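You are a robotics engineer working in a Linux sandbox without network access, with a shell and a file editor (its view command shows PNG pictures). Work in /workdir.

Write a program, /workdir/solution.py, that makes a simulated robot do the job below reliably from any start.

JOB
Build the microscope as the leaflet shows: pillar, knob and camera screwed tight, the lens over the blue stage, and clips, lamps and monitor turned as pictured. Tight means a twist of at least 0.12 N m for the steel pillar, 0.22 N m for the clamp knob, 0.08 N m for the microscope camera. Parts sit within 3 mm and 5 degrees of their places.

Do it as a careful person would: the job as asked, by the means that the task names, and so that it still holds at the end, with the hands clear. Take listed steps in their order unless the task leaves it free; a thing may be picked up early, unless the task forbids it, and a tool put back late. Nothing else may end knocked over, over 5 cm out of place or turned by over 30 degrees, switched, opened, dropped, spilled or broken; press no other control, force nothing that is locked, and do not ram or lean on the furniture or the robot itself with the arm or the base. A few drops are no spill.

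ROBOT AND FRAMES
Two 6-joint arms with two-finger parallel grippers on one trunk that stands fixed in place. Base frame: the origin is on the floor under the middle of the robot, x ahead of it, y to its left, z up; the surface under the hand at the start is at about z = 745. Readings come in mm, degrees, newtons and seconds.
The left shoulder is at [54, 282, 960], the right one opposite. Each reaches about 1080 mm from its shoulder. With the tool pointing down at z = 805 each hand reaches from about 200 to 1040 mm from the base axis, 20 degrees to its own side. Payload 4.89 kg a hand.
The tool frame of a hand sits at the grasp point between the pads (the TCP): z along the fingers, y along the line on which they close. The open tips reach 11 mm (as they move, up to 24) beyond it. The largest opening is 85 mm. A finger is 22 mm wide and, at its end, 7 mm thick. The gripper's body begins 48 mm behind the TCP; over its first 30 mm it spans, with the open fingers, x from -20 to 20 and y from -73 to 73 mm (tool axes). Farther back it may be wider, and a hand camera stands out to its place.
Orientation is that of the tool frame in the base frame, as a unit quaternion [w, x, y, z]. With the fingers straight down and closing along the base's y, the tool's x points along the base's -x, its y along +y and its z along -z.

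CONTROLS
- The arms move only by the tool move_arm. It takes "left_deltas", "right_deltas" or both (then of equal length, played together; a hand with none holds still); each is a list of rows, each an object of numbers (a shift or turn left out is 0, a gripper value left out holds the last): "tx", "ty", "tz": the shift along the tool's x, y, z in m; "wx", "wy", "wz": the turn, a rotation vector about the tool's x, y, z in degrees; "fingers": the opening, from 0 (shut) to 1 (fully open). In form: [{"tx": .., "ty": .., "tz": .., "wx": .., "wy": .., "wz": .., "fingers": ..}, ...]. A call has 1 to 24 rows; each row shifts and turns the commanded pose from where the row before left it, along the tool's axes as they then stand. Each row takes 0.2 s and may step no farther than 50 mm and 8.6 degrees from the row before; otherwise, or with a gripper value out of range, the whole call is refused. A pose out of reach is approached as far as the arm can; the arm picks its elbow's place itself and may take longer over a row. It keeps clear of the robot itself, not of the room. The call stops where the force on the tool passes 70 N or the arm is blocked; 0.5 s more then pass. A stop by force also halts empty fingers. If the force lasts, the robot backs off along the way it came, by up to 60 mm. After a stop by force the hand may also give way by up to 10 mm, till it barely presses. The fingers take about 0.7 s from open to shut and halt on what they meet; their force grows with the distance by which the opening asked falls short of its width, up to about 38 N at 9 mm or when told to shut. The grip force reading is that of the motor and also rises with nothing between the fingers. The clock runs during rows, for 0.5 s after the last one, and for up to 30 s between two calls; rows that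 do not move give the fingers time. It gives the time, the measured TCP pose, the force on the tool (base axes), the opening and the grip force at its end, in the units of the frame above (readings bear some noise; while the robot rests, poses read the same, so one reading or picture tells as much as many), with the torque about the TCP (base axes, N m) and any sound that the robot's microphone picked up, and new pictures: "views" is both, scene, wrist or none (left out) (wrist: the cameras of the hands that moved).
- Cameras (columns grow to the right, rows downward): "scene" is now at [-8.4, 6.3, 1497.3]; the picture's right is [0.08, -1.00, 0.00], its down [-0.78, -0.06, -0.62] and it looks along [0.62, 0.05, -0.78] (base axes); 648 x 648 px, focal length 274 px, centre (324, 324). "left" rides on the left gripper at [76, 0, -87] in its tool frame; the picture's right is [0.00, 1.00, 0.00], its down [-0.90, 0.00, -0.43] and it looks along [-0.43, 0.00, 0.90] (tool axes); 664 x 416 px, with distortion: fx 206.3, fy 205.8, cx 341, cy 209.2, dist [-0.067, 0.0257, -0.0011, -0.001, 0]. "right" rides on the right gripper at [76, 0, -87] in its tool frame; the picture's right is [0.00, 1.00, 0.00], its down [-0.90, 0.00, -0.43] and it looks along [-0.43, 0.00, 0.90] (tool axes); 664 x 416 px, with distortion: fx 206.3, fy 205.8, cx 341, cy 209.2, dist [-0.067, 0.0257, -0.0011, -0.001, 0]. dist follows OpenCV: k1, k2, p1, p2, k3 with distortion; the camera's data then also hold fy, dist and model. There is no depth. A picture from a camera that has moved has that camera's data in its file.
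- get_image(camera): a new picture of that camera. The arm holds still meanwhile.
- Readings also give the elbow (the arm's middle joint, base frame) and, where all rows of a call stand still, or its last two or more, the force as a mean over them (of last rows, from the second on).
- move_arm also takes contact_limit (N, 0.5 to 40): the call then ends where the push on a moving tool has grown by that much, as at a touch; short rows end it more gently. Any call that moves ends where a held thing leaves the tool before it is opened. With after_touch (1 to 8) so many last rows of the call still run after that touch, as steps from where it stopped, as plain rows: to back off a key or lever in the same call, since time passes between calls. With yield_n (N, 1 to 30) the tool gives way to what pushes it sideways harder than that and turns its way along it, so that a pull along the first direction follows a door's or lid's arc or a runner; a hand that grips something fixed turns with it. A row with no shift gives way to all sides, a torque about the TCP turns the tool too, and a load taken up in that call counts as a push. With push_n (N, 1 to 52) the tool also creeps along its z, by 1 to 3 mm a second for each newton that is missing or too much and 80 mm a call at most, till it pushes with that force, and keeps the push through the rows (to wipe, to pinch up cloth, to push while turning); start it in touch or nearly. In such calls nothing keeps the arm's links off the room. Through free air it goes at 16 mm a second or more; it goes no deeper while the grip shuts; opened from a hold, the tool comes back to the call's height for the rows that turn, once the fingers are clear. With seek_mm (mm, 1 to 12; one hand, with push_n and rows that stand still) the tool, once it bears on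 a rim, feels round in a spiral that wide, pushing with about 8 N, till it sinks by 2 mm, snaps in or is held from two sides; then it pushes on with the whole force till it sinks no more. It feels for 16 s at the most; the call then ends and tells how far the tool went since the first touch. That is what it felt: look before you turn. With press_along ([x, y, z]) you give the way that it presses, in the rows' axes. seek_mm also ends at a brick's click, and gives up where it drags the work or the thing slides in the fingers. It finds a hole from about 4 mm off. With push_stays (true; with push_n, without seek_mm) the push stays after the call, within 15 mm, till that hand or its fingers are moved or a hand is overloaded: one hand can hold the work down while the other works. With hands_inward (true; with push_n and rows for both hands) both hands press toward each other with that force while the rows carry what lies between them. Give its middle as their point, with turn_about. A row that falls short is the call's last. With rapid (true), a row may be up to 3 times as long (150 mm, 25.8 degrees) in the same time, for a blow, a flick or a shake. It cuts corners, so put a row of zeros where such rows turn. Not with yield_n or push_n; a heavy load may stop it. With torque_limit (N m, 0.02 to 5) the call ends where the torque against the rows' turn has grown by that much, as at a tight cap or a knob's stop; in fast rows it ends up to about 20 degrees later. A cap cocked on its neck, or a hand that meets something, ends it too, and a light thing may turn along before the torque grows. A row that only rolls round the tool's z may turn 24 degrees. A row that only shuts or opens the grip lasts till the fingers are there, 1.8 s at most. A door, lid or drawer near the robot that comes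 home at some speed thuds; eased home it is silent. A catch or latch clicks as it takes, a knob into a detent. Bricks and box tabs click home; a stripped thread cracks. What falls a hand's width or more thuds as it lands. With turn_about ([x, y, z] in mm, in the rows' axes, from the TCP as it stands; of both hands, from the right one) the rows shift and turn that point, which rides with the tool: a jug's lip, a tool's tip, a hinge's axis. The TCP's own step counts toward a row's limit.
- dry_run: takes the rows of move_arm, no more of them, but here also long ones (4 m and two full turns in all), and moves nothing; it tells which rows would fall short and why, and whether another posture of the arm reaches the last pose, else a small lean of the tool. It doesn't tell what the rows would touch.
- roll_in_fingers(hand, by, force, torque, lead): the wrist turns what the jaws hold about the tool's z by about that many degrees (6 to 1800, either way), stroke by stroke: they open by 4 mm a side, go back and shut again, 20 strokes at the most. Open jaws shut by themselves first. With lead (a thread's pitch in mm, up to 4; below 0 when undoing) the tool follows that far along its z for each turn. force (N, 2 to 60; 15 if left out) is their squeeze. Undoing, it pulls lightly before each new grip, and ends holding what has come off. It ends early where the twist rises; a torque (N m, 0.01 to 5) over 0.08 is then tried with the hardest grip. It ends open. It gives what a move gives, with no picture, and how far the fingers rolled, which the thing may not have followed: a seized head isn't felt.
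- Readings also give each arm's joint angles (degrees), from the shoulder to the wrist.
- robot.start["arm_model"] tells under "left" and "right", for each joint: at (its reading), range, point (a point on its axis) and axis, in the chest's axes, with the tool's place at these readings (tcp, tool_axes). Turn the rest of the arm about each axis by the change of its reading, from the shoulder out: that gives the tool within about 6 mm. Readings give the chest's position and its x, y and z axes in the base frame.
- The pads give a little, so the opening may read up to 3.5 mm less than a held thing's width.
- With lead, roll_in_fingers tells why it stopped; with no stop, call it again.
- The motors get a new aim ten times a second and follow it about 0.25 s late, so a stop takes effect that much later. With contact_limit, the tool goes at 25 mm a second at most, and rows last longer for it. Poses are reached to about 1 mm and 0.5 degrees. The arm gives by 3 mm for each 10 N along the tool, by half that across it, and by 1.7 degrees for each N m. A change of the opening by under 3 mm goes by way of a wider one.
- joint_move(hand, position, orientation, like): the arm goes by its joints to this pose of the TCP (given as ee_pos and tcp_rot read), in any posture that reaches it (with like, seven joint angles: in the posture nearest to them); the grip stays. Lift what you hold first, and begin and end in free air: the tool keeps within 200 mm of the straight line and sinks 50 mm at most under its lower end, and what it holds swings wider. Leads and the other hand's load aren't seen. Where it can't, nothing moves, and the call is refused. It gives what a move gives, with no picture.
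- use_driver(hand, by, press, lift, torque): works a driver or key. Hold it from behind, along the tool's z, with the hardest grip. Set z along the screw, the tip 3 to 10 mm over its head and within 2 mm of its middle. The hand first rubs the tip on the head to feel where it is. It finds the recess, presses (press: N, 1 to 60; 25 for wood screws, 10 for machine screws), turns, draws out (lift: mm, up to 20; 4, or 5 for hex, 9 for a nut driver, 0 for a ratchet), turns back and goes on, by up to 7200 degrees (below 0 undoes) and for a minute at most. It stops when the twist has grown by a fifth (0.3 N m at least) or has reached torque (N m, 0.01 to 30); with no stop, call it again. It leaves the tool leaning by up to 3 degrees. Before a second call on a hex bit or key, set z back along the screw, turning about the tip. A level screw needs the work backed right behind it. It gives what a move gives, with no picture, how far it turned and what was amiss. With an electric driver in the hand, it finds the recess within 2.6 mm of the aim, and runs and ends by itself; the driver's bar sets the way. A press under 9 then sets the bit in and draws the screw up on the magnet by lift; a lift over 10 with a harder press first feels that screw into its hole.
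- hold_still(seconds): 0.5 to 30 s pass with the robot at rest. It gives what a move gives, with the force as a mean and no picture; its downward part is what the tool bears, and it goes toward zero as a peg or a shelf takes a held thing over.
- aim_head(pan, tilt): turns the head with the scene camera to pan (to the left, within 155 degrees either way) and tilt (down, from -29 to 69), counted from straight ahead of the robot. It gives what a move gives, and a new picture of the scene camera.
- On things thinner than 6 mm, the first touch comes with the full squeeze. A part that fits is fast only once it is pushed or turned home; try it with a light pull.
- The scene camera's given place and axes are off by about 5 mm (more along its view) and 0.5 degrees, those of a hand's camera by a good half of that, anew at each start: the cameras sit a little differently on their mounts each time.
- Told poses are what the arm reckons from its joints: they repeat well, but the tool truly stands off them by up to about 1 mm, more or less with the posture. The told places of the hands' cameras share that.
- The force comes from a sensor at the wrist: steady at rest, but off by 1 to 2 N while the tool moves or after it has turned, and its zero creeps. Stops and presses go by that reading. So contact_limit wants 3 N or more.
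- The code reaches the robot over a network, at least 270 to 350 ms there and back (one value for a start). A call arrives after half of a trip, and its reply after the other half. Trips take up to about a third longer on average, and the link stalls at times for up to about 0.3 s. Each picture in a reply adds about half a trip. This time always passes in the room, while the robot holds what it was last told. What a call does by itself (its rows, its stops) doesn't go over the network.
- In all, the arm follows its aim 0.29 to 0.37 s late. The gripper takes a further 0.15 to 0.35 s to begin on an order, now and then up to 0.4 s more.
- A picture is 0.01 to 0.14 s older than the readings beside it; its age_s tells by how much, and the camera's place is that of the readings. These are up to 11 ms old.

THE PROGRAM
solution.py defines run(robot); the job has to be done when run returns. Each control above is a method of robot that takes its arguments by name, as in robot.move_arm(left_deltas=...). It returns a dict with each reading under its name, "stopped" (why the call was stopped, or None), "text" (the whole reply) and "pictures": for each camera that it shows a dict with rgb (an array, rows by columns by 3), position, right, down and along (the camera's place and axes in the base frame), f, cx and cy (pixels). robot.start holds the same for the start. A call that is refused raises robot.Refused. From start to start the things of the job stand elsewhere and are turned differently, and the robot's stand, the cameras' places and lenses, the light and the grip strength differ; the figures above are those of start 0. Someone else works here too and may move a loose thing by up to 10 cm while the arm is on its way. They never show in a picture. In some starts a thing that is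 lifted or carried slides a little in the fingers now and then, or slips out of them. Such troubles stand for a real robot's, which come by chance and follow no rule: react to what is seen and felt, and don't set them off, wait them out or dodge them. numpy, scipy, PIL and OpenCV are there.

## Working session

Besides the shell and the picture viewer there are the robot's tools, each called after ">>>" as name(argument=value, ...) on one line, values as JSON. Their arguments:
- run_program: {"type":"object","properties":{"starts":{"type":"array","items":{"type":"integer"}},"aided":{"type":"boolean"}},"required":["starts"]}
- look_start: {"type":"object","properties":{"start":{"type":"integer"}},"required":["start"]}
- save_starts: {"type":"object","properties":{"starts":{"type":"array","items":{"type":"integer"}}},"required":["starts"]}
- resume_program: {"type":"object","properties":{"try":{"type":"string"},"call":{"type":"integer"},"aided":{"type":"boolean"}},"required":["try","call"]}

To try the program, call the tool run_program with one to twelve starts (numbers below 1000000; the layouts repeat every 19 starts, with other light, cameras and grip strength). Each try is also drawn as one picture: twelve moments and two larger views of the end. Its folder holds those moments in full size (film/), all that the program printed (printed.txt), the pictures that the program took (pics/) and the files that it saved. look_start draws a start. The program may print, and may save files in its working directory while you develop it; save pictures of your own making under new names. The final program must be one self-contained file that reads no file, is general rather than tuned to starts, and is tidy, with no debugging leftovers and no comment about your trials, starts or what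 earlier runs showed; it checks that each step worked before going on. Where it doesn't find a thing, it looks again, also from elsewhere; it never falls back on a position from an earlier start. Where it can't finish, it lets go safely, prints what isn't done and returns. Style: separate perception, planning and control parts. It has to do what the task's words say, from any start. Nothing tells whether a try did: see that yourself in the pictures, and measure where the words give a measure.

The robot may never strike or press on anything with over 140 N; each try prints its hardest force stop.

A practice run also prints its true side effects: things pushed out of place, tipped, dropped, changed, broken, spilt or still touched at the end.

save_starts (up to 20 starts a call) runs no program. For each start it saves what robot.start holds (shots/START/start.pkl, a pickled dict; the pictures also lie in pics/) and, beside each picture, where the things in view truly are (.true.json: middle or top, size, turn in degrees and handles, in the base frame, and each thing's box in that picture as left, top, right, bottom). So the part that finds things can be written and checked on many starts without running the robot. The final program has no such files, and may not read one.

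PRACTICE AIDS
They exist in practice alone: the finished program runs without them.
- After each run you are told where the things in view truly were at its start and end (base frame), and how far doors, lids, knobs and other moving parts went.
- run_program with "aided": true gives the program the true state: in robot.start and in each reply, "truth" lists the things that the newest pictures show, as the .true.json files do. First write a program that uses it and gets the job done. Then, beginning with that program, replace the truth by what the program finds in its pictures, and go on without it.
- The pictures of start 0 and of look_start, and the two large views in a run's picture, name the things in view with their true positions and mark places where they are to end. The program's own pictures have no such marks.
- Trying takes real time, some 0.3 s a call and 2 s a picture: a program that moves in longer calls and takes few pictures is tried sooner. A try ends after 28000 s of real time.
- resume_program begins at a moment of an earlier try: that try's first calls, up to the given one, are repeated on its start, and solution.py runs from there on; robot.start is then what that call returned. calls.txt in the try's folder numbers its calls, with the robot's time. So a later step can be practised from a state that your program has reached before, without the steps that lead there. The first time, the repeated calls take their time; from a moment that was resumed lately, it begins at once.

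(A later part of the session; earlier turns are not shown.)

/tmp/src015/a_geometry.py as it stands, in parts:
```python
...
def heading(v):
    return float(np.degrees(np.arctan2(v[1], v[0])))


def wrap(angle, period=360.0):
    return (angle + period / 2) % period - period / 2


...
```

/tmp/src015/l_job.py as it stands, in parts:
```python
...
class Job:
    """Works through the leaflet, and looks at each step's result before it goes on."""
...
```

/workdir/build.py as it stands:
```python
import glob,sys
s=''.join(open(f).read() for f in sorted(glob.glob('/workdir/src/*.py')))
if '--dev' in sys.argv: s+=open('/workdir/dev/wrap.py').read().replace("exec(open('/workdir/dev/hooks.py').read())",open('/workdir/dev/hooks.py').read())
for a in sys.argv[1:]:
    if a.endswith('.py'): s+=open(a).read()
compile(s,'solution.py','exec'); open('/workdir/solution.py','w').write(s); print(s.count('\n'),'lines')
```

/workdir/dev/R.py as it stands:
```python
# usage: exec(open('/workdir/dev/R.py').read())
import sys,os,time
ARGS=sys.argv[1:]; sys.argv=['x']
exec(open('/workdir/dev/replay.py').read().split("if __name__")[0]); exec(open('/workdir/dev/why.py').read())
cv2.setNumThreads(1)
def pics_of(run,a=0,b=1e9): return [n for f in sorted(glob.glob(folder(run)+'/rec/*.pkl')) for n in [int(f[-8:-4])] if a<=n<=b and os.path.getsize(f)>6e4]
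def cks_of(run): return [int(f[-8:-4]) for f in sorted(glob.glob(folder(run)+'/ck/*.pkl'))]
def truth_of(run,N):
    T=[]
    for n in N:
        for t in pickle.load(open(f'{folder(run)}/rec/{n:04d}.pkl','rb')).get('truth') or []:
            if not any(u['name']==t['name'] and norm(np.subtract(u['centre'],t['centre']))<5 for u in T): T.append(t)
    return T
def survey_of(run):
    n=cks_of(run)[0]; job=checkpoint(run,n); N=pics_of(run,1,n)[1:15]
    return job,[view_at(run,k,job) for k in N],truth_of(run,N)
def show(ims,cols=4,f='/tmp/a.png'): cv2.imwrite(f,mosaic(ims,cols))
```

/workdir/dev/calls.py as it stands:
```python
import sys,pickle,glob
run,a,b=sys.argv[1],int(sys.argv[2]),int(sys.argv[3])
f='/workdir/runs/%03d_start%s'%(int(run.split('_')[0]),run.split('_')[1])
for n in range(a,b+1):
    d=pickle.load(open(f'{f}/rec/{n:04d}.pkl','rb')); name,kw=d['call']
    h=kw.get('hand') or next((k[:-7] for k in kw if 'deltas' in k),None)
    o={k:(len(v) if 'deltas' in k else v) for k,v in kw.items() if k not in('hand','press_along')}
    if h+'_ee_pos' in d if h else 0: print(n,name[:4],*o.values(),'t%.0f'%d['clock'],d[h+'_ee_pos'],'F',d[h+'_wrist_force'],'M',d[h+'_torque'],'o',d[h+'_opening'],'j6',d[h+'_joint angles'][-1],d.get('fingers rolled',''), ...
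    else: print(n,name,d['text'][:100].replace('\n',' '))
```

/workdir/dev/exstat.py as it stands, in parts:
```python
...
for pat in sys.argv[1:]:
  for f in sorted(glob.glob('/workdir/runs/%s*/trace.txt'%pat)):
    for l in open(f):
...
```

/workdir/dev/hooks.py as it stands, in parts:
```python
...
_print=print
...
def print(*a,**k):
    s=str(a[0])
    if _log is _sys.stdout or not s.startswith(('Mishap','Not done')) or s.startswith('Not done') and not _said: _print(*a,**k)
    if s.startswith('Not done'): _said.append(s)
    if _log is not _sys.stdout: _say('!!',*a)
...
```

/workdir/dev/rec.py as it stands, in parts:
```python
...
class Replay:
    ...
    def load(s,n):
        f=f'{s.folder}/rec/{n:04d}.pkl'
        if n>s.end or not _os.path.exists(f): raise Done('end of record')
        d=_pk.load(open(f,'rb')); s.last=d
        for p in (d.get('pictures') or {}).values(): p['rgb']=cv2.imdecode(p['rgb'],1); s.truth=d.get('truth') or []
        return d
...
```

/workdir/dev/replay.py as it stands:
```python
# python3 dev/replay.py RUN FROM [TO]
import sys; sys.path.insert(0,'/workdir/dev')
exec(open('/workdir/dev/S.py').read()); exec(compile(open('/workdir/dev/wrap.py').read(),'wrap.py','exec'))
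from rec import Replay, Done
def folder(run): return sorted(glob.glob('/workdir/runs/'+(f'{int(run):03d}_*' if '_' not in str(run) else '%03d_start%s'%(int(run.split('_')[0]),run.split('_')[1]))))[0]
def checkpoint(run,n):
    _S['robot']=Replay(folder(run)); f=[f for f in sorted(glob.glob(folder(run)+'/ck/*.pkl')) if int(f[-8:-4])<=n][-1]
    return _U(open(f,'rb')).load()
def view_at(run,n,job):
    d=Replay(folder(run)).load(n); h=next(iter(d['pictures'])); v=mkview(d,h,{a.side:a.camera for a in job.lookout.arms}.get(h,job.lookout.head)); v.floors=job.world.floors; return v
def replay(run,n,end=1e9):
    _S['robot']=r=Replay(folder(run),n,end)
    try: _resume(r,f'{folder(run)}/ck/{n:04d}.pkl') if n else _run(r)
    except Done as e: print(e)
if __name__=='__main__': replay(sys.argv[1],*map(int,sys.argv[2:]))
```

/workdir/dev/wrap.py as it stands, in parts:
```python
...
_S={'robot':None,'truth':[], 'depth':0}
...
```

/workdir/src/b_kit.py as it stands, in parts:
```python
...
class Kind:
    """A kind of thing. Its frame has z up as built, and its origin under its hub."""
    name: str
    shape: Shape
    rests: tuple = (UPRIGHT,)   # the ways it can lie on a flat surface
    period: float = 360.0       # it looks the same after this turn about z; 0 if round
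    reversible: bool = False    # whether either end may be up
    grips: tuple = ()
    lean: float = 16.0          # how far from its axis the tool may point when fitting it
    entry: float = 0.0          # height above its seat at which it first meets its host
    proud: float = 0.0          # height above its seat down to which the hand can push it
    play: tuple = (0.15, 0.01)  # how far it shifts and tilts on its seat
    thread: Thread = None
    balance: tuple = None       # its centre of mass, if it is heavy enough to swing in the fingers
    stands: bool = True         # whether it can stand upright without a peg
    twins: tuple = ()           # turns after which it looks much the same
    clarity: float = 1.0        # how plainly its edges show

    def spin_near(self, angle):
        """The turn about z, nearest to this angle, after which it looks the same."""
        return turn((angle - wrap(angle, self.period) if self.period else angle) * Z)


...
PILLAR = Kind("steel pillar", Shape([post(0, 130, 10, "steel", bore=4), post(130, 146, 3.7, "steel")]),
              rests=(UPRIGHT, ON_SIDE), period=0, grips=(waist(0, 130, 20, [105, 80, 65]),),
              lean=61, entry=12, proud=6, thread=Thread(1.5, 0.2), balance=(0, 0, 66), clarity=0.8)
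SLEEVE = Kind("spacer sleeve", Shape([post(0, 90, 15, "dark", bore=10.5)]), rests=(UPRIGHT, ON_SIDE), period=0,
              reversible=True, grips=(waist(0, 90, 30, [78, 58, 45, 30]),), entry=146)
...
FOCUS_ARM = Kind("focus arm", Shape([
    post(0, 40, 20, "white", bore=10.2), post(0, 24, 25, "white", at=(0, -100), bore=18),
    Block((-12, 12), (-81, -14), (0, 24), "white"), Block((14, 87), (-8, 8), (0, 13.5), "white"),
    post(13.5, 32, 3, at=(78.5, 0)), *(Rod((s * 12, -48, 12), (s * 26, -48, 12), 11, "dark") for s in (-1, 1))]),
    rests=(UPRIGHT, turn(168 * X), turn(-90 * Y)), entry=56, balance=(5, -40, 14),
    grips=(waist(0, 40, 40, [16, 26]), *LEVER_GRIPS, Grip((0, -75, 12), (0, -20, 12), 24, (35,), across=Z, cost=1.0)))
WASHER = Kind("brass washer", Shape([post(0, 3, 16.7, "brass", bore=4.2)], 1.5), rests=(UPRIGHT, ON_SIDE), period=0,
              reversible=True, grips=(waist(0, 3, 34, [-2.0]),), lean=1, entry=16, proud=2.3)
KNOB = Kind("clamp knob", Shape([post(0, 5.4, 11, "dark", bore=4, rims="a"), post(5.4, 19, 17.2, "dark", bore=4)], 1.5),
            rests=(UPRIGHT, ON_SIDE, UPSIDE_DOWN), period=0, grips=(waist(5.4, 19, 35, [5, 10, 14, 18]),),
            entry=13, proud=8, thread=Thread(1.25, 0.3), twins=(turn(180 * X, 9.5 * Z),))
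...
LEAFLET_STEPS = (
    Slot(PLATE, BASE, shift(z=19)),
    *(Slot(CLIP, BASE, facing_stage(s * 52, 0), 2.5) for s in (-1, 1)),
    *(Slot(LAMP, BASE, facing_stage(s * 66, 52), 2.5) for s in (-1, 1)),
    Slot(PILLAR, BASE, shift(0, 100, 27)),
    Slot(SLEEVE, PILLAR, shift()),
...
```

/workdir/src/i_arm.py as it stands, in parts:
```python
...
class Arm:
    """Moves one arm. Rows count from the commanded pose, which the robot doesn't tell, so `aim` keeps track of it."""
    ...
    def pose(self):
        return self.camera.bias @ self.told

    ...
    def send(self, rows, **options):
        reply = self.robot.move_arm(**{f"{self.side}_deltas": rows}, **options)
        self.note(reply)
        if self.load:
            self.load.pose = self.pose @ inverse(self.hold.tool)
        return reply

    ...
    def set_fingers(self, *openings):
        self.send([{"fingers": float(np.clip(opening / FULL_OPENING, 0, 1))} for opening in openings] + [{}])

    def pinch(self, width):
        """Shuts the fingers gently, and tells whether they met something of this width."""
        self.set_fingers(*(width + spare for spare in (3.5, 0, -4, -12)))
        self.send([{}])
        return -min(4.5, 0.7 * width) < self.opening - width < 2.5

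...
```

```bash
cd /workdir && export OMP_NUM_THREADS=1; python3 dev/calls.py 21_64 65 72 | cut -c1-260; echo; python3 dev/calls.py 21_72 64 71 | cut -c1-260; echo; python3 dev/calls.py 21_64 96 103 | cut -c1-260; grep -A1 "pinch 57" runs/01[69]*/trace.txt runs/02*/trace.txt | grep -v "^--" | cut -c1-110 | paste - - | sed 's/runs\/0//g; s/\/trace.txt//g' | cut -c1-150
```

```text
65 move 6 t191 [399.0, 401.0, 818.6] F [1.1, -0.4, 0.3] M [0.06, 0.16, 0.03] o 69.2 j6 0.7  
66 move 8 5.0 t194 [398.9, 401.0, 797.8] F [-0.8, 0.5, -0.3] M [-0.08, -0.11, -0.01] o 69.2 j6 0.7  
67 move 8 4 t196 [398.9, 401.3, 785.7] F [-0.3, 1.2, -0.2] M [-0.18, -0.05, -0.01] o 69.2 j6 0.7  
68 move 5 t199 [399.5, 401.2, 786.9] F [-0.3, -0.2, 4.2] M [0.0, 0.02, -0.02] o 56.8 j6 0.9  
69 move 1 t200 [399.5, 401.4, 786.9] F [-0.4, -0.2, 4.1] M [0.05, -0.01, -0.01] o 56.8 j6 0.9  
70 move 12 t202 [398.6, 401.3, 792.8] F [-0.2, 0.3, -0.2] M [-0.05, -0.01, -0.01] o 44.4 j6 1.4  stopped in row 6 (left hand): the held thing left the tool; the comman
71 move 4 t204 [398.7, 401.3, 793.0] F [-0.4, 0.1, -0.2] M [-0.02, -0.06, 0.0] o 44.4 j6 1.4  
72 move 2 t205 [398.7, 401.3, 793.0] F [0.2, 0.2, -0.3] M [-0.03, 0.03, -0.01] o 65.1 j6 1.4  

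64 move 6 t189 [473.9, 366.2, 819.1] F [-0.4, -0.1, 0.4] M [0.04, -0.04, -0.02] o 69.3 j6 6.1  
65 move 8 5.0 t192 [474.2, 366.3, 797.3] F [0.5, 0.2, 0.7] M [-0.05, 0.05, 0.02] o 69.3 j6 6.1  
66 move 8 4 t195 [473.9, 366.3, 785.4] F [-0.7, 0.3, -0.8] M [-0.03, -0.09, -0.01] o 69.3 j6 6.1  
67 move 5 t197 [473.9, 366.3, 785.8] F [-1.0, -0.3, 2.3] M [0.06, -0.06, -0.01] o 58.0 j6 6.2  
68 move 1 t198 [474.0, 366.3, 785.8] F [-0.9, -0.2, 2.5] M [0.05, -0.06, 0.0] o 58.0 j6 6.2  
69 move 12 t201 [474.2, 366.2, 807.0] F [-0.3, -0.3, -0.8] M [0.06, -0.05, -0.01] o 46.8 j6 6.2  stopped in row 11 (left hand): the held thing left the tool; the comma
70 move 4 t203 [474.1, 366.1, 807.2] F [-0.6, -0.1, -1.1] M [0.03, -0.08, 0.0] o 44.7 j6 6.2  
71 move 2 t205 [474.1, 366.1, 807.2] F [-1.0, -0.3, -1.2] M [0.05, -0.13, -0.01] o 64.9 j6 6.2  

96 move 6 t256 [395.8, 405.6, 818.6] F [0.3, 0.0, -0.4] M [0.0, 0.05, 0.01] o 69.2 j6 -6.6  
97 move 8 5.0 t259 [396.2, 405.5, 797.3] F [-0.3, 0.0, -0.7] M [0.01, -0.05, 0.0] o 69.2 j6 -6.6  
98 move 8 4 t261 [396.4, 405.7, 785.0] F [-0.2, -0.6, 0.2] M [0.08, -0.03, 0.0] o 69.2 j6 -6.5  
99 move 5 t264 [396.3, 405.6, 785.2] F [-0.1, -0.2, 0.8] M [0.04, -0.02, -0.01] o 57.3 j6 -6.5  
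100 move 1 t265 [396.3, 405.6, 785.2] F [-0.1, -0.3, 0.6] M [0.05, -0.02, 0.0] o 57.3 j6 -6.5  
101 move 12 t268 [396.3, 405.3, 808.9] F [0.1, 0.0, -0.9] M [-0.01, 0.01, -0.02] o 57.3 j6 -6.5  
102 dry_run every row is in reach
103 move 22 t274 [499.1, 33.0, 833.5] F [-0.2, 1.1, -1.1] M [-0.15, 0.01, -0.05] o 57.3 j6 -3.6  
16_start47:  51 pinch 57 58.0 [ 0.  -0.2  0. ]	16_start47-  54   in hand 0.57 [-0.3 -0.1 -0.1 0.5 2.3 -5.1]
16_start47: 104 pinch 57 58.0 [0.  0.1 0.3]	16_start47- 108   in hand 0.62 [ 0.1 -0. 1.1 0. -0.1 -2. ]
16_start48:  52 pinch 57 58.0 [0.7 0.3 0.6]	16_start48-  55   in hand 0.66 [ 0.3 0. 0. -0. 0.4 0.4]
16_start49:  60 pinch 57 57.6 [-1.2 -0.6  0.8]	16_start49-  63   in hand 0.60 [-0.1 0.1 0.8 -0. 0.9 3.4]
16_start51:  50 pinch 57 57.5 [ 0.   0.5 -0.5]	16_start51-  53   in hand 0.59 [ 0.2 0. 0. -0. 0.4 0.1]
16_start53:  52 pinch 57 57.6 [-0.4  0.   2.9]	16_start53-  55   in hand 0.63 [-0.1 -0. 0. 0. 0.3 -0. ]
16_start53: 111 pinch 57 58.0 [-0.4  0.4  2.6]	16_start53- 114   in hand 0.64 [ 1.7 0.8 1.5 -0. -3.8 12.3]
16_start53: 152 pinch 57 57.6 [-0.1 -0.3  2.5]	16_start53- 155   in hand 0.64 [ 0.1 -0.1 0.2 -0.5 1.6 5.2]
16_start53: 178 pinch 57 57.6 [ 0.1  0.1 -0.4]	16_start53- 181   in hand 0.60 [ 0.4 -0.1 0.4 -1.1 1.3 12.5]
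16_start53: 204 pinch 57 57.6 [-0.2 -0.1 -0.2]	16_start53- 207   in hand 0.62 [-0.2 0.1 -0.1 -0.6 1.3 6.5]
16_start53: 231 pinch 57 57.6 [ 0.1 -0.2  2.7]	16_start53- 234   in hand 0.62 [ 0.2 0. 0.2 -1.4 1. 16.3]
16_start53: 257 pinch 57 57.1 [ 0.4 -0.1  3. ]	16_start53- 260   in hand 0.55 [ 0. 0.1 0. -0. 0.3 0.3]
16_start54:  51 pinch 57 58.0 [-0.2  0.   3.2]	16_start54-  54   in hand 0.64 [ 0.1 0.1 0. -0. 0.3 0.4]
16_start54: 186 pinch 57 57.5 [-0.2 -0.1  2.5]	16_start54- 189   in hand 0.65 [-1.7 0. -0.7 -0.3 7. 3.6]
16_start54: 215 pinch 57 58.0 [ 0.2 -0.1  0.2]	16_start54- 218   MOVED steel pillar [16. 14. -2.] yaw -1.0 tilt 17 0
16_start54: 283 pinch 57 58.0 [-0.1 -0.3  0. ]	16_start54- 286   in hand 0.65 [ 0.4 0.1 0. -0. 0.2 0.5]
16_start55:  50 pinch 57 58.0 [-0.2 -0.6  0.4]	16_start55-  53 !! Mishap: the stage plate slipped out of the fingers.
16_start56:  52 pinch 57 58.0 [ 0.2 -0.1  0.2]	16_start56-  55   in hand 0.68 [ 0. -0. 0.1 0.9 1. -10. ]
19_start57:  51 pinch 57 57.2 [0.4 0.1 0. ]	19_start57-  54   in hand 0.64 [ 0. -0. 1. 0. 0.2 0. ]
19_start58: 166 pinch 57 45.2 [0.4 0.4 9.8]	19_start58- 167 !! Mishap: the fingers did not close on the stage plate as they should.
19_start58: 183 pinch 57 45.6 [-1.6  0.5  7.9]	19_start58- 184 !! Mishap: the fingers did not close on the stage plate as they should.
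19_start58: 218 pinch 57 46.0 [-0.6 -0.1  3.2]	19_start58- 219 !! Mishap: the fingers did not close on the stage plate as they should.
19_start58: 236 pinch 57 44.8 [-1.3 -0.4  6.7]	19_start58- 237 !! Mishap: the fingers did not close on the stage plate as they should.
19_start58: 254 pinch 57 45.2 [-1.2 -0.3  7.3]	19_start58- 255 !! Mishap: the fingers did not close on the stage plate as they should.
19_start58: 283 pinch 57 44.8 [-1.3 -0.1  6.6]	19_start58- 284 !! Mishap: the fingers did not close on the stage plate as they should.
19_start58: 301 pinch 57 45.2 [ 0.1  0.1 -0.3]	19_start58- 302 !! Mishap: the fingers did not close on the stage plate as they should.
19_start58: 359 pinch 57 45.2 [-1.8  0.1  7.9]	19_start58- 360 !! Mishap: the fingers did not close on the stage plate as they should.
19_start58: 377 pinch 57 45.2 [-0.5 -0.5  4.9]	19_start58- 378 !! Mishap: the fingers did not close on the stage plate as they should.
19_start58: 395 pinch 57 44.8 [ 0.3 -0.8  4. ]	19_start58- 396 !! Mishap: the fingers did not close on the stage plate as they should.
19_start62:  79 pinch 57 57.6 [-0.1  0.3  0.4]	19_start62-  82   in hand 0.60 [-0. 0. 2.6 -0. -3.1 -0. ]
19_start65: 187 pinch 57 58.0 [ 0.4 -0.7 -0.2]	19_start65- 190   in hand 0.67 [ 0.2 0. 0. -0. 0.3 0. ]
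19_start69:  52 pinch 57 58.0 [-0.5 -0.3  0.5]	19_start69-  53 set down
19_start69:  76 pinch 57 57.7 [-0.3 -0.2  0.3]	19_start69-  80   in hand 0.65 [ 0.4 -0.1 0. 0. 0.3 -0. ]
19_start71:  51 pinch 57 57.6 [-0.1 -0.4  0.4]	19_start71-  54   in hand 0.67 [ 0.2 0. 0. -0. 0.5 0. ]
19_start73:  51 pinch 57 57.6 [-0.4  0.  -0.2]	19_start73-  54   in hand 0.65 [ 0. -0.1 0. 0. 0.3 -0. ]
19_start75:  68 pinch 57 44.2 [-1.2 -0.6  8.1]	19_start75-  69 !! Mishap: the fingers did not close on the stage plate as they should.
19_start75:  86 pinch 57 45.1 [-0.4 -0.2  9.9]	19_start75-  87 !! Mishap: the fingers did not close on the stage plate as they should.
19_start75: 104 pinch 57 45.1 [-0.8 -2.3  6.7]	19_start75- 105 !! Mishap: the fingers did not close on the stage plate as they should.
19_start75: 148 pinch 57 44.8 [-1.6  0.5  8.1]	19_start75- 149 !! Mishap: the fingers did not close on the stage plate as they should.
19_start75: 164 pinch 57 45.1 [-0.2  0.4  0.3]	19_start75- 165 !! Mishap: the fingers did not close on the stage plate as they should.
19_start75: 181 pinch 57 44.8 [ 0.2  0.2 -0.8]	19_start75- 182 !! Mishap: the fingers did not close on the stage plate as they should.
19_start75: 203 pinch 57 44.8 [0.6 2.1 3.8]	19_start75- 204 !! Mishap: the fingers did not close on the stage plate as they should.
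19_start75: 229 pinch 57 43.5 [-0.4 -1.9  7.1]	19_start75- 230 !! Mishap: the fingers did not close on the stage plate as they should.
19_start75: 246 pinch 57 44.5 [ 0.  -0.2  0.2]	19_start75- 247 !! Mishap: the fingers did not close on the stage plate as they should.
19_start75: 264 pinch 57 45.4 [-1.1  1.8  6.7]	19_start75- 265 !! Mishap: the fingers did not close on the stage plate as they should.
19_start75: 291 pinch 57 46.1 [-1.2 -0.1  5.9]	19_start75- 292 !! Mishap: the fingers did not close on the stage plate as they should.
20_start59:  51 pinch 57 57.6 [ 0.2 -0.2  0.5]	20_start59-  54   in hand 0.68 [-0.1 -0. 1.1 0. 1. -0. ]
20_start60:  52 pinch 57 57.3 [0.1 0.3 0.1]	20_start60-  55   in hand 0.66 [-0.4 -0.1 -0.2 0. 1.8 0. ]
20_start63:  52 pinch 57 57.6 [-0.6  0.2  3.4]	20_start63-  53 set down
20_start63:  76 pinch 57 58.0 [-0.4  0.2 -0.2]	20_start63-  80   in hand 0.64 [ 0. -0. 0. 0. 0.4 -0. ]
20_start77:  50 pinch 57 57.6 [ 0.   0.1 -0.4]	20_start77-  53   in hand 0.64 [ 0.3 0. 0. -0. 0.4 0. ]
20_start81:  51 pinch 57 58.0 [ 0.  -0.1  0. ]	20_start81-  54   in hand 0.64 [ 0.7 0.1 0.6 -0. 0.5 0. ]
20_start84:  88 pinch 57 58.0 [-0.2 -0.1 -0.4]	20_start84-  91   in hand 0.64 [ 0.1 -0. 0. 0. 0.4 -0. ]
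20_start92:  51 pinch 57 57.5 [-0.2 -0.2  0.3]	20_start92-  54   in hand 0.63 [ 0. -0. 0. -0. 0.2 -0. ]
20_start94:  50 pinch 57 58.1 [0.2 0.3 0.8]	20_start94-  53   in hand 0.67 [-0.1 -0. 1. 0. 0.7 -0. ]
21_start103:  75 pinch 57 58.1 [-0.1  0.2 -0.3]	21_start103-  79   in hand 0.70 [ 0.1 0. 0. -0. 0.1 0. ]
21_start61:  69 pinch 57 58.1 [0.1 0.2 0.4]	21_start61-  70 set down
21_start61:  96 pinch 57 57.2 [-0.1  0.1  0.3]	21_start61- 101   in hand 0.66 [ 0. 0. 0. -0. 0.2 0. ]
21_start64:  69 pinch 57 56.8 [-0.1 -1.4  4.3]	21_start64-  71 !! Mishap: the stage plate slipped out of the fingers.
21_start64: 100 pinch 57 57.3 [0.1 0.3 0.4]	21_start64- 104   in hand 0.65 [-0. -0. 0. 0. 0.4 -0. ]
21_start67:  83 pinch 57 57.2 [-0.1 -0.2 -0.3]	21_start67-  87   in hand 0.58 [-0.1 0.1 1.1 -0. 0.4 0. ]
21_start70:  69 pinch 57 56.8 [ 0.4 -0.1  0.2]	21_start70-  73   in hand 0.65 [ 0.1 -0.1 0. 0. 0.1 -0. ]
21_start72:  68 pinch 57 58.0 [-0.2 -0.5  3.3]	21_start72-  70 !! Mishap: the stage plate slipped out of the fingers.
21_start72:  99 pinch 57 58.0 [0.4 0.1 0.2]	21_start72- 103   in hand 0.67 [ 0.3 0. 0. -0. 0.3 0. ]
21_start74:  69 pinch 57 58.0 [0.2 0.2 2.8]	21_start74-  73   in hand 0.65 [-0.2 -0. 0.2 0. 1.8 -0. ]
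21_start82:  71 pinch 57 57.2 [ 0.4 -0.6  0.4]	21_start82-  72 set down
21_start82:  99 pinch 57 57.5 [-0.4  0.3  0.2]	21_start82- 104   in hand 0.70 [ 0.1 -0. 0.2 0. 1.2 -0. ]
```

```bash
cd /workdir && export OMP_NUM_THREADS=1; for f in runs/01[569]*/trace.txt runs/02*/trace.txt; do r=$(echo $f | sed 's/runs\/0//; s/start//; s/\/trace.txt//'); awk -v r=$r '/ pinch /{p=$0;n++} /slipped|slid in/{printf "%s #%d | %s | %s\n", r,n,p,$0}' $f | sed 's/!! Mishap: the//; s/ out of the fingers//; s/in the fingers//; s/  */ /g'; done; grep -n "def tip_reach" -A6 src/*.py; grep -n "def holds_of" -B30 -A45 src/h_holds.py
```

```text
15_38 #14 | 481 pinch 34 34.1 [-0.5 -0.3 0.1] | 484 brass washer slipped.
15_40 #3 | 106 pinch 14 13.6 [0. 0.6 0. ] | 108 stage clip slipped.
15_43 #16 | 461 pinch 30 30.0 [0.4 0.1 0.4] | 464 spacer sleeve slipped.
16_47 #1 | 51 pinch 57 58.0 [ 0. -0.2 0. ] | 54 stage plate slid .
16_49 #8 | 310 pinch 30 29.1 [0.2 0.4 0.3] | 312 spacer sleeve slipped.
16_51 #2 | 80 pinch 14 13.2 [ 0. -0.3 0.2] | 85 stage clip slid .
16_53 #3 | 152 pinch 57 57.6 [-0.1 -0.3 2.5] | 155 stage plate slid .
16_53 #4 | 178 pinch 57 57.6 [ 0.1 0.1 -0.4] | 181 stage plate slid .
16_53 #5 | 204 pinch 57 57.6 [-0.2 -0.1 -0.2] | 207 stage plate slid .
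16_53 #6 | 231 pinch 57 57.6 [ 0.1 -0.2 2.7] | 234 stage plate slid .
16_54 #1 | 51 pinch 57 58.0 [-0.2 0. 3.2] | 84 stage plate slipped.
16_54 #2 | 186 pinch 57 57.5 [-0.2 -0.1 2.5] | 189 stage plate slid .
16_54 #2 | 186 pinch 57 57.5 [-0.2 -0.1 2.5] | 193 stage plate slipped.
16_54 #3 | 215 pinch 57 58.0 [ 0.2 -0.1 0.2] | 260 stage plate slipped.
16_54 #4 | 283 pinch 57 58.0 [-0.1 -0.3 0. ] | 371 stage plate slipped.
16_55 #1 | 50 pinch 57 58.0 [-0.2 -0.6 0.4] | 53 stage plate slipped.
16_56 #1 | 52 pinch 57 58.0 [ 0.2 -0.1 0.2] | 55 stage plate slid .
19_58 #12 | 413 pinch 16 16.8 [0.1 0.2 0.3] | 416 spot lamp slid .
19_73 #6 | 211 pinch 16 16.8 [-0.2 0.2 0.2] | 215 spot lamp slid .
19_75 #4 | 122 pinch 16 16.6 [-0.2 0.3 -0.8] | 126 spot lamp slid .
20_59 #4 | 141 pinch 16 16.6 [-0.4 0.3 -0.5] | 146 spot lamp slid .
20_60 #4 | 152 pinch 16 16.8 [-0.1 0.3 0.2] | 156 spot lamp slid .
20_63 #5 | 239 pinch 6 6.5 [-0.4 0.3 0. ] | 245 spot lamp slid .
20_63 #6 | 355 pinch 16 16.8 [ 0.3 0.2 -0.7] | 359 spot lamp slid .
20_77 #5 | 188 pinch 16 17.2 [0.3 0. 2.4] | 190 spot lamp slipped.
20_77 #18 | 622 pinch 44 44.0 [-0.3 0.1 0. ] | 625 microscope camera slipped.
20_81 #3 | 112 pinch 14 14.0 [ 0. -0.2 0.4] | 116 stage clip slipped.
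20_81 #18 | 667 pinch 44 43.9 [-0.8 0.1 0.3] | 670 microscope camera slipped.
20_81 #20 | 717 pinch 44 43.9 [-0.4 -0.5 2.6] | 720 microscope camera slipped.
20_92 #9 | 326 pinch 30 29.7 [-0.4 0.3 -0.4] | 328 spacer sleeve slipped.
21_103 #3 | 151 pinch 14 13.5 [0.2 0.2 0.1] | 157 stage clip slid .
21_103 #17 | 849 pinch 34 33.3 [-0.5 0.1 4.1] | 858 brass washer slipped.
21_64 #1 | 69 pinch 57 56.8 [-0.1 -1.4 4.3] | 71 stage plate slipped.
21_67 #6 | 261 pinch 16 16.7 [ 0.2 -0.6 0. ] | 266 spot lamp slid .
21_72 #1 | 68 pinch 57 58.0 [-0.2 -0.5 3.3] | 70 stage plate slipped.
21_74 #7 | 276 pinch 16 16.8 [ 1.7 -1.4 2.6] | 282 spot lamp slid .
21_82 #8 | 318 pinch 16 16.7 [ 0.5 -0.2 0.1] | 323 spot lamp slid .
src/b_kit.py:14:def tip_reach(opening):
src/b_kit.py-15-    """How far the finger tips stand beyond the TCP; they swing forward as they close."""
src/b_kit.py-16-    return float(np.sqrt(57.5 ** 2 - (opening / 2 - 5.7) ** 2) - 32.8)
src/b_kit.py-17-
src/b_kit.py-18-
src/b_kit.py-19-def link(a, b, half_width, half_thickness):
src/b_kit.py-20-    a, b = np.array([0, *a]), np.array([0, *b])
34-
35-@dataclass(eq=False)
36-class Transfer:
37-    arm: object
38-    hold: Hold
39-    take: Station = None
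40-    leave: Station = None
41-
42-
43-def side_cost(world, arm, place):
44-    """Rises as a place lies farther on the other arm's side of the table."""
45-    return 2.5 * ramp((place[1] - world.table.pose[1, 3]) * np.sign(arm.kinematics.foot[1]), 0, -350)
46-
47-
48-def tilt_cost(tool):
49-    tilt = angle_between(tool[:3, 2], -Z)
50-    return 0.6 * (tilt / 45) ** 2 if tilt <= MOST_TILT else np.inf
51-
52-
53-def approaches(grip, pose):
54-    """The closing and pointing directions of the tool that suit a grip of a part at this pose."""
55-    axis = pose[:3, :3] @ grip.axis
56-    level = unit(np.cross(axis, Z)) if abs(axis[2]) < 0.995 else pose[:3, 1]
57-    first, step = (level, 15) if grip.across is None else (pose[:3, :3] @ grip.across, 180)
58-    for closing in (carry(turn(angle * axis), first) for angle in range(0, 360, step)):
59-        for pointing in (carry(turn(angle * closing), -axis) for angle in range(0, 360, 15)):
60-            if abs(closing[2]) < 0.55 and -pointing[2] > np.cos(np.radians(MOST_TILT)):
61-                yield closing, pointing
62-
63-
64:def holds_of(thing, grips, world):
65-    """All ways to pinch a part by these grips with the finger tips above what it lies on."""
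66-    holds, back = [], inverse(thing.pose)
67-    for grip in grips:
68-        a, axis, tip = carry(thing.pose, grip.a), thing.pose[:3, :3] @ grip.axis, tip_reach(grip.width)
69-        line = a + np.outer(fractions(grip.length, 0.5) * grip.length, axis)
70-        tips = np.array([(x, side * (grip.width / 2 + y), tip) for x in np.linspace(-1, 1, 5) * PAD_HALF_WIDTH
71-                         for side in (-1, 1) for y in (0, PAD_THICKNESS + 4)])
72-        for closing, pointing in approaches(grip, thing.pose):
73-            sideways = norm(np.cross(pointing, axis))
74-            first = frame(np.cross(closing, pointing), pointing, a + pointing * (9 * sideways - tip))
75-            for rank, spot in enumerate(grip.spots):
76-                ends = carry(first, tips) + spot * axis
77-                sunk = max(0.0, (world.floor_heights(ends, 0.5) + 1.0 - ends[:, 2]).max())
78-                rise = unit(Z - axis * axis[2]) if abs(axis[2]) < 0.5 else -pointing
79-                tool = shift(*(spot * axis + rise * sunk / rise[2])) @ first
80-                x, _, z = carry(inverse(tool), line).T
81-                between_pads = (np.abs(x) < PAD_HALF_WIDTH - sideways) & (z < tip - sideways) & (z > tip - PAD_LENGTH)
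82-                contact = grip.length * between_pads.mean()
83-                if contact > min(0.3 * grip.length, 3.5):
84-                    cost = (grip.cost + 0.12 * rank + 0.5 * sideways + 2.5 * abs(closing[2]) + tilt_cost(tool)
85-                            + 2.5 * ramp(contact, min(grip.length, 14), 0))
86-                    if thing.kind.balance:
87-                        lever = carry(thing.pose, thing.kind.balance) - line[between_pads].mean(0)
88-                        cost += 0.5 * (np.cross(lever, Z) @ closing / 30) ** 2
89-                    holds.append(Hold(back @ tool, grip, cost))
90-    return holds
91-
92-
93-def standoff(hold, shape):
94-    """How far the tool backs off from a hold to be clear of the part."""
95-    return float(np.clip(tip_reach(hold.width) - carry(inverse(hold.tool), shape.skin)[:, 2].min() + 14, 40, 110))
96-
97-
98-def station(space, part, hold, held=False):
99-    """How the hand can come to, or go from, this hold; None if there is no room. It may brush a part that it held."""
100-    tool, shut = part.pose @ hold.tool, hand_balls(hold.width)
101-    if (abs(space.kinematics.roll_of(tool)) > 160 or space.room(tool, shut) < GRAZING
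102-            or not held and part.distance(carry(tool, shut[:, :3])).min() < -1.2):
103-        return None
104-    options = []
105-    for rank, spare in enumerate(hold.grip.spares):
106-        hand, cost = hand_balls(hold.width + spare), 0.5 * rank
107-        for back in (0, 5, 12, 25, standoff(hold, part.shape)):
108-            pose = tool @ shift(z=-back)
109-            room = space.room(pose, hand)
```

```bash
cd /workdir && export OMP_NUM_THREADS=1; cat > dev/yaws.py <<'E'
exec(open('/workdir/dev/R.py').read())
for run in ARGS:
    L=open(folder(run)+'/trace.txt').read().split('\n')
    a=[int(l[:4]) for l in L if ' roll ' in l][0]
    ev=[(int(l[:4]),l[5:].split('[')[0][:24]) for l in L if any(k in l for k in(' roll ','swivel','twist')) and int(l[:4])>=a]
    last={};out=[]
    for n in pics_of(run,a):
        T=pickle.load(open(f'{folder(run)}/rec/{n:04d}.pkl','rb')).get('truth') or []
        ch=[]
        for t in T:
            k=t['name'].split()[-1]
            if k in('pillar','knob','camera','lens','arm','washer') and t['centre'][2]>835:
                if last.get(k)!=t['yaw']: ch.append('%s %s'%(k,t['yaw']))
                last[k]=t['yaw']
        if ch: out.append((n,'<'+', '.join(ch)+'>'))
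    _print(run,'; '.join('%d %s'%e for e in sorted(ev+out)))
_print(T[0])
E
python3 dev/yaws.py 21_61 21_67 21_82
```

```text
21_61 378 roll False 720.0 ; 379 roll True 670.0 ; 380 roll True 0.0 ; 384 <pillar -69.0>; 449 <arm -61.0>; 487 <washer -111.0>; 489 <washer -112.0>; 526 <knob 68.0>; 535 <knob 69.0>; 550 roll False 720.0 ; 551 roll False 720.0 ; 552 roll False 720.0 ; 553 roll True 8.0 ; 554 roll True 0.0 ; 558 <arm -63.0, washer -114.0, pillar -71.0, knob 39.0>; 569 swivel 2.0; 586 <arm -61.0>; 611 <lens -13.0>; 613 <lens -12.0>; 623 <lens -9.0>; 650 <camera -106.0>; 652 <camera -107.0>; 659 <camera -106.0>; 674 roll False 720.0 ; 675 roll False 720.0 ; 680 twist 0.20 push 13; 685 <arm -62.0, lens -39.0, camera -136.0>; 696 swivel 1.5; 714 <arm -61.0, lens -38.0, camera -135.0>
21_67 387 roll False 720.0 ; 388 roll True 669.0 ; 389 roll True 0.0 ; 393 <pillar -70.0>; 462 <arm -89.0>; 474 <arm -90.0>; 503 <washer -127.0>; 505 <washer -128.0>; 513 <washer -117.0>; 566 <knob 141.0>; 568 <knob 142.0>; 591 roll False 720.0 ; 592 roll False 720.0 ; 593 roll False 720.0 ; 594 roll True 9.0 ; 595 roll True 0.0 ; 599 <arm -91.0, washer -116.0, pillar -68.0, knob 115.0>; 610 swivel 1.2; 627 <arm -90.0>; 654 <lens 7.0>; 691 <camera -90.0>; 693 <camera -88.0>; 700 <camera -90.0>; 715 roll False 720.0 ; 716 roll False 720.0 ; 721 twist 0.20 push 16; 726 <arm -92.0, lens -22.0, camera -120.0>; 737 swivel 2.1; 754 <arm -90.0, lens -20.0, camera -117.0>; 798 <camera -118.0>; 835 swivel 2.6
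21_82 494 roll False 720.0 ; 495 roll True 664.0 ; 496 roll True 0.0 ; 500 <pillar -35.0>; 571 <arm 99.0>; 573 <arm 98.0>; 610 <washer -136.0>; 622 <washer -135.0>; 648 <knob -15.0>; 672 roll False 720.0 ; 673 roll False 720.0 ; 674 roll False 720.0 ; 675 roll True 7.0 ; 676 roll True 0.0 ; 680 <arm 97.0, washer -138.0, pillar -37.0, knob -43.0>; 691 swivel 1.6; 733 <lens 20.0>; 773 <camera -127.0>; 775 <camera -128.0>; 782 <camera -127.0>; 798 roll False 720.0 ; 799 roll False 720.0 ; 803 twist 0.11 push 15; 808 <washer -139.0, lens -10.0, pillar -38.0, knob -44.0, camera -157.0>; 820 swivel 1.0; 838 <arm 98.0>; 909 swivel -3.2
{'name': 'microscope base', 'centre': [371.0, -36.0, 764.0], 'size': [170.0, 206.0, 39.0], 'yaw': 98.0, 'tilt': 0, 'foot_top_z': [745.0, 784.0]}
```

```bash
cd /workdir && export OMP_NUM_THREADS=1; python3 dev/yaws.py 21_64 21_70 21_72 21_74 20_59 20_60 20_77 20_81 20_84 20_92 20_94 | python3 -c "
import sys,re
for l in sys.stdin:
    if l[0]!='2': continue
    print(l[:6], 'pillar',re.findall(r'pillar (-?\d+)',l),'knob',re.findall(r'knob (-?\d+)',l)[-3:],'rolls',re.findall(r'roll True (\d+)',l),'cam',re.findall(r'camera (-?\d+)',l)[-3:],'lens',re.findall(r'lens (-?\d+)',l)[-3:],re.findall(r'twist (\S+)',l))
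"; cat dev/wrap.py; ls dev
```

```text
21_64  pillar ['-80', '-81', '-82'] knob ['5', '4', '3'] rolls ['669', '0', '8', '0'] cam ['20', '-10', '-8'] lens ['-136', '-165', '-164'] ['0.19']
21_70  pillar ['-57', '-56', '-57'] knob ['55', '35', '34'] rolls ['0', '0', '7', '0'] cam ['6', '-23', '-22'] lens ['45', '46', '45'] ['0.19']
21_72  pillar ['-70', '-68'] knob ['-72', '-70', '-101'] rolls ['668', '1', '9', '1'] cam ['-40', '-39', '-69'] lens ['56', '27', '26'] ['0.12']
21_74  pillar ['-53', '-52', '-51'] knob ['90', '89', '59'] rolls ['673', '11', '9', '0'] cam ['43', '44', '45'] lens ['71', '72', '73'] ['0.27']
20_59  pillar ['-76', '-77', '-76'] knob ['-74', '-96', '-95'] rolls ['666', '0', '0', '0'] cam ['102', '103', '73'] lens ['-111', '-109', '-139'] ['0.20']
20_60  pillar ['-76', '-73'] knob ['-7', '-38'] rolls ['1', '1', '9', '0'] cam ['-137', '-138', '-168'] lens ['-21', '-22', '-52'] ['0.19']
20_77  pillar ['-74', '-71'] knob ['166', '165', '143'] rolls ['665', '0', '8', '0'] cam ['-94', '-95', '-124'] lens ['123', '94'] ['0.16']
20_81  pillar ['-74', '-76', '-78'] knob ['4', '-23', '-24'] rolls ['672', '1', '9', '1'] cam ['160', '131', '132'] lens ['-113', '-142', '-140'] ['0.17']
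20_84  pillar ['-78', '-76', '-75', '-76', '-78', '-79'] knob ['176', '174', '173'] rolls ['668', '0', '8', '12'] cam ['-16', '-15', '-13'] lens ['163', '165', '166'] ['0.20', '0.20']
20_92  pillar ['-68', '-71'] knob ['-7', '-6', '-36'] rolls ['671', '0', '9', '0'] cam ['-92', '-93', '-122'] lens ['77', '48'] ['0.15']
20_94  pillar ['-61', '-59', '-58'] knob ['65', '66', '67'] rolls ['670', '0', '8', '0'] cam ['-176', '155', '156'] lens ['152', '123', '124'] ['0.19']


# ---- dev harness (appended by build.py --dev) ----
import sys as _sys, os as _os, pickle as _pk, time as _tm, traceback as _tb
_sys.path.insert(0,'/workdir/dev')
from rec import Recorder
np.set_printoptions(precision=1,suppress=True,linewidth=220)
_S={'robot':None,'truth':[], 'depth':0}
_named={n:v for n,v in list(globals().items()) if isinstance(v,Kind)}
_named.update({n+'.shape':v.shape for n,v in list(_named.items())}); _named.update({f'slot{i}':s for i,s in enumerate(LEAFLET_STEPS)})
_ids={id(v):n for n,v in _named.items()}
class _P(_pk.Pickler):
    def persistent_id(s,o):
        if o is _S['robot']: return 'robot'
        if isinstance(o,type) and globals().get(o.__name__) is o and o.__module__==Job.__module__: return 'class:'+o.__name__
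        if isinstance(o,View): return 'view'
        return _ids.get(id(o))
class _U(_pk.Unpickler):
    def persistent_load(s,n): return _S['robot'] if n=='robot' else None if n=='view' else globals()[n[6:]] if n.startswith('class:') else _named[n]
def _say(*a): print('%4d'%(_S['robot'].n-1),' '*_S['depth'],*a,flush=True)
def _d(a,b,axes=None):
    axes=shift(*a[:3,3]) if axes is None else axes
    m=inverse(axes)@b@inverse(a)@axes; return str(np.r_[m[:3,3],rotvec_of(m)]).replace('  ',' ').replace('  ',' ')
def _tr(th):
    T=[t for t in getattr(_S['robot'],'truth',[]) if t['name'].endswith(th.kind.name)]
    s=' %s sc%.2f tilt%.0f'%(th.kind.name,th.score,angle_between(th.pose[:3,2],Z))
    if not T: return s+' at %s'%th.middle
    t=min(T,key=lambda t:norm(th.middle-t['centre']))
    return s+' err%s truetilt%s'%(th.middle-t['centre'],t['tilt'])+(' dyaw%.1f'%wrap(heading(th.pose[:3,0])-t['yaw'],th.kind.period) if th.kind.period and t['tilt']<30 else '')
def _hook(owner,name,before=None,after=None):
    f=globals()[name] if owner is None else getattr(owner,name,None)
    if f is None: return
    def g(*a,**k):
        m=before(*a,**k) if before else None
        r=f(*a,**k)
        if after: after(m,r,*a,**k)
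        return r
    if owner is None: globals()[name]=g
    else: setattr(owner,name,g)
def _ck(job,slot,*a):
    if not isinstance(_S['robot'],Recorder): return
    _os.makedirs('ck',exist_ok=True); _P(open('ck/%04d.pkl'%(_S['robot'].n-1),'wb')).dump(job)
exec(open('/workdir/dev/hooks.py').read())
def _resume(robot,path):
    job=_U(open(path,'rb')).load(); job.lookout.wake=lambda: job.lookout.__dict__.pop('wake')
    order=list(work_order())[job._n-1:]; globals()['work_order']=lambda: order; job._n-=1; job.do(); return job
_run=run
def run(robot):
    _S['robot']=robot=Recorder(robot); t0=_tm.time(); cv2.setNumThreads(1)
    try:
        if robot.start['clock']>1:
            path=open('/workdir/dev/resume.txt').read().strip()
            if path.endswith('.py'): exec(open(path).read(),dict(globals(),robot=robot))
            else: robot.n=int(path[-8:-4])+1; _resume(robot,path)
        else: _run(robot)
    except Exception: print(_tb.format_exc()[-1500:])
    import resource
    print('END calls %d pictures %d real %.0f cpu %.0f mem %d'%(robot.n,robot.pics,_tm.time()-t0,_tm.process_time(),resource.getrusage(0).ru_maxrss/1000))
R.py
S.py
__pycache__
ba.py
bad.py
calls.py
data.py
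dump_hand.py
e1.py
e2.py
e3.py
ed.py
exp.py
exstat.py
fake.py
find_all.sh
hooks.py
ld.py
lib0.py
meas.py
mont.py
near.py
plan_all.sh
reach.py
rec.py
replay.py
resume.txt
seatstat.py
t_base.py
t_find.py
t_hand.py
t_plan.py
t_plan2.py
t_rests.py
t_seat.py
t_survey.py
t_swivel.py
tb.py
vw.py
why.py
wrap.py
xl.py
yaws.py
```

```bash
cd /workdir && cat > dev/e4.py <<'E'

_order=[s for s in LEAFLET_STEPS if s.kind in (PILLAR,SLEEVE,FOCUS_ARM,WASHER,KNOB)]
def work_order(): return _order
Job.true_up=lambda j:None
_roll=Arm.roll
def _yaws(arm):
    r=arm.send([{}],views='wrist'); return {t['name'].split()[-1]:t['yaw'] for t in r.get('truth',[]) if t['name'][-4:] in('llar','knob',' arm','sher','base')}
_done=set()
def _xroll(arm,angle,thread):
    r=_roll(arm,angle,thread)
    _print('roll',angle,r,_S['robot'].last.get('fingers rolled'),(_S['robot'].last.get('stopped') or '')[:150],_yaws(arm))
    if angle==45 and r and thread.pitch not in _done:
        _done.add(thread.pitch)
        w=20 if thread.pitch==1.5 else 35
        t0=arm.torque[2]; arm.pinch(w); y0=heading(arm.pose[:3,0]); _print('pinched %.2f'%(arm.torque[2]-t0),_yaws(arm))
        for step,n in ((-1,14),(1,24)):
            out=[]
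            for i in range(n):
                arm.send([{'wz':step},{},{},{}]); out.append('%.1f:%.2f'%(wrap(heading(arm.pose[:3,0])-y0),arm.torque[2]-t0))
                if i%4==3: out.append(str(list(_yaws(arm).values())))
                if step>0 and abs(arm.torque[2]-t0)>0.42: break
            _print(*out)
        arm.aim=arm.told; arm.set_fingers(w+8); _print(_yaws(arm))
    return r
Arm.roll=_xroll
E
python3 build.py --dev dev/e4.py
```

```text
2688 lines
```

>>> run_program(starts=[97], aided=true)

```text
start 97: the program ran to its end; ended at 1234 s after 410 calls; force stops 0; side effects: none; picture: runs/022_start97/film.png
truly, at the start (base frame, mm): microscope base middle [531.0, 68.0, 764.0], turned -77.0 degrees; stage plate middle [461.0, 371.0, 766.0], turned -92.0 degrees; stage clip middle [609.0, 495.0, 754.0], turned -41.0 degrees; spot lamp middle [541.0, 287.0, 763.0], turned 72.0 degrees; stage clip middle [449.0, 212.0, 764.0], turned 21.0 degrees; spot lamp middle [366.0, 242.0, 753.0], turned -2.0 degrees; spacer sleeve middle [714.0, 102.0, 790.0], turned 167.0 degrees; focus arm middle [516.0, -318.0, 775.0], turned -72.0 degrees; brass washer middle [458.0, 266.0, 764.0], turned -92.0 degrees; zoom lens middle [538.0, -108.0, 801.0], turned -120.0 degrees; small monitor middle [662.0, 320.0, 814.0], turned -92.0 degrees; steel pillar middle [659.0, -126.0, 828.0], turned -91.0 degrees; clamp knob middle [748.0, -247.0, 754.0], turned -106.0 degrees; microscope camera middle [379.0, -144.0, 768.0], turned 83.0 degrees; peg board middle [552.0, 313.0, 759.0], turned -92.0 degrees; parts board middle [559.0, -209.0, 756.0], turned -91.0 degrees
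truly, at the end (base frame, mm): microscope base middle [531.0, 68.0, 764.0], turned -77.0 degrees; stage plate middle [461.0, 371.0, 766.0], turned -92.0 degrees; stage clip middle [609.0, 495.0, 754.0], turned -41.0 degrees; spot lamp middle [541.0, 287.0, 763.0], turned 72.0 degrees; stage clip middle [449.0, 212.0, 764.0], turned 21.0 degrees; spot lamp middle [366.0, 242.0, 753.0], turned -2.0 degrees; spacer sleeve middle [605.0, 85.0, 817.0], turned 158.0 degrees; focus arm middle [561.0, 44.0, 882.0], turned -77.0 degrees; brass washer middle [605.0, 85.0, 903.0], turned -99.0 degrees; zoom lens middle [538.0, -108.0, 801.0], turned -120.0 degrees; small monitor middle [662.0, 320.0, 814.0], turned -92.0 degrees; clamp knob middle [605.0, 85.0, 914.0], turned -100.0 degrees; microscope camera middle [379.0, -144.0, 768.0], turned 83.0 degrees; peg board middle [552.0, 313.0, 759.0], turned -92.0 degrees; parts board middle [559.0, -209.0, 756.0], turned -91.0 degrees
he wrist rose to the torque asked for {'base': -77.0, 'arm': -72.0, 'washer': -92.0, 'pillar': -62.0, 'knob': -106.0}
pinched 0.00 {'base': -77.0, 'arm': -72.0, 'washer': -92.0, 'pillar': -62.0, 'knob': -106.0}
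0.6:-0.23 2.0:-0.21 2.6:-0.21 3.7:-0.19 [-77.0, -72.0, -92.0, -58.0, -106.0] 4.8:-0.19 5.9:-0.18 6.8:-0.16 7.7:-0.17 [-77.0, -72.0, -92.0, -54.0, -106.0] 8.9:-0.16 9.9:-0.16 10.9:-0.12 11.7:-0.12 [-77.0, -72.0, -92.0, -50.0, -106.0] 12.7:-0.15 14.0:-0.11
13.3:0.11 12.6:0.12 11.5:0.13 10.3:0.14 [-77.0, -72.0, -92.0, -52.0, -106.0] 9.6:0.14 8.3:0.16 7.6:0.16 6.3:0.18 [-77.0, -72.0, -92.0, -56.0, -106.0] 5.5:0.18 4.5:0.18 3.5:0.22 2.7:0.17 [-77.0, -72.0, -92.0, -59.0, -106.0] 1.5:0.22 0.6:0.22 -0.6:0.21 -1.4:0.22 [-77.0, -72.0, -92.0, -63.0, -106.0] -2.5:0.22 -3.4:0.24 -4.7:0.22 -5.2:0.23 [-77.0, -72.0, -92.0, -65.0, -106.0] -6.5:0.19 -7.5:0.16 -8.6:0.17 -9.4:0.19 [-77.0, -72.0, -92.0, -65.0, -106.0]
{'base': -77.0, 'arm': -72.0, 'washer': -92.0, 'pillar': -65.0, 'knob': -106.0}
roll 720 False 720.0  {'base': -77.0, 'arm': -77.0, 'washer': -99.0, 'pillar': -65.0, 'knob': -75.0}
roll 720 False 720.0  {'base': -77.0, 'arm': -77.0, 'washer': -99.0, 'pillar': -65.0, 'knob': -74.0}
roll 720 False 720.0  {'base': -77.0, 'arm': -77.0, 'washer': -99.0, 'pillar': -65.0, 'knob': -73.0}
roll 720 True 8.0 the twist at the wrist rose to the torque asked for {'base': -77.0, 'arm': -77.0, 'washer': -99.0, 'pillar': -65.0, 'knob': -93.0}
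roll 45 True 0.0 the twist at the wrist rose to the torque asked for {'base': -77.0, 'arm': -77.0, 'washer': -99.0, 'pillar': -65.0, 'knob': -95.0}
pinched 0.00 {'base': -77.0, 'arm': -77.0, 'washer': -99.0, 'pillar': -65.0, 'knob': -95.0}
0.6:-0.23 1.7:-0.19 2.5:-0.17 3.9:-0.15 [-77.0, -77.0, -99.0, -65.0, -91.0] 4.9:-0.13 5.7:-0.13 6.6:-0.10 7.8:-0.12 [-77.0, -77.0, -99.0, -65.0, -87.0] 8.7:-0.10 10.0:-0.06 10.8:-0.08 12.0:-0.06 [-77.0, -77.0, -99.0, -65.0, -83.0] 12.8:-0.08 13.9:-0.03
13.4:0.15 12.5:0.15 11.0:0.13 10.2:0.15 [-77.0, -77.0, -99.0, -65.0, -85.0] 9.3:0.13 8.3:0.16 7.3:0.19 6.5:0.21 [-77.0, -77.0, -99.0, -65.0, -89.0] 5.4:0.19 4.4:0.24 3.4:0.23 2.7:0.20 [-77.0, -77.0, -99.0, -65.0, -92.0] 1.4:0.25 0.8:0.26 -0.4:0.29 -1.5:0.30 [-77.0, -77.0, -99.0, -65.0, -96.0] -2.2:0.31 -3.2:0.35 -4.3:0.38 -5.3:0.42 [-77.0, -77.0, -99.0, -65.0, -99.0] -6.2:0.44
{'base': -77.0, 'arm': -77.0, 'washer': -99.0, 'pillar': -65.0, 'knob': -100.0}
Not done: the stage plate is not in its place.
END calls 411 pictures 86 real 898 cpu 70 mem 295
```

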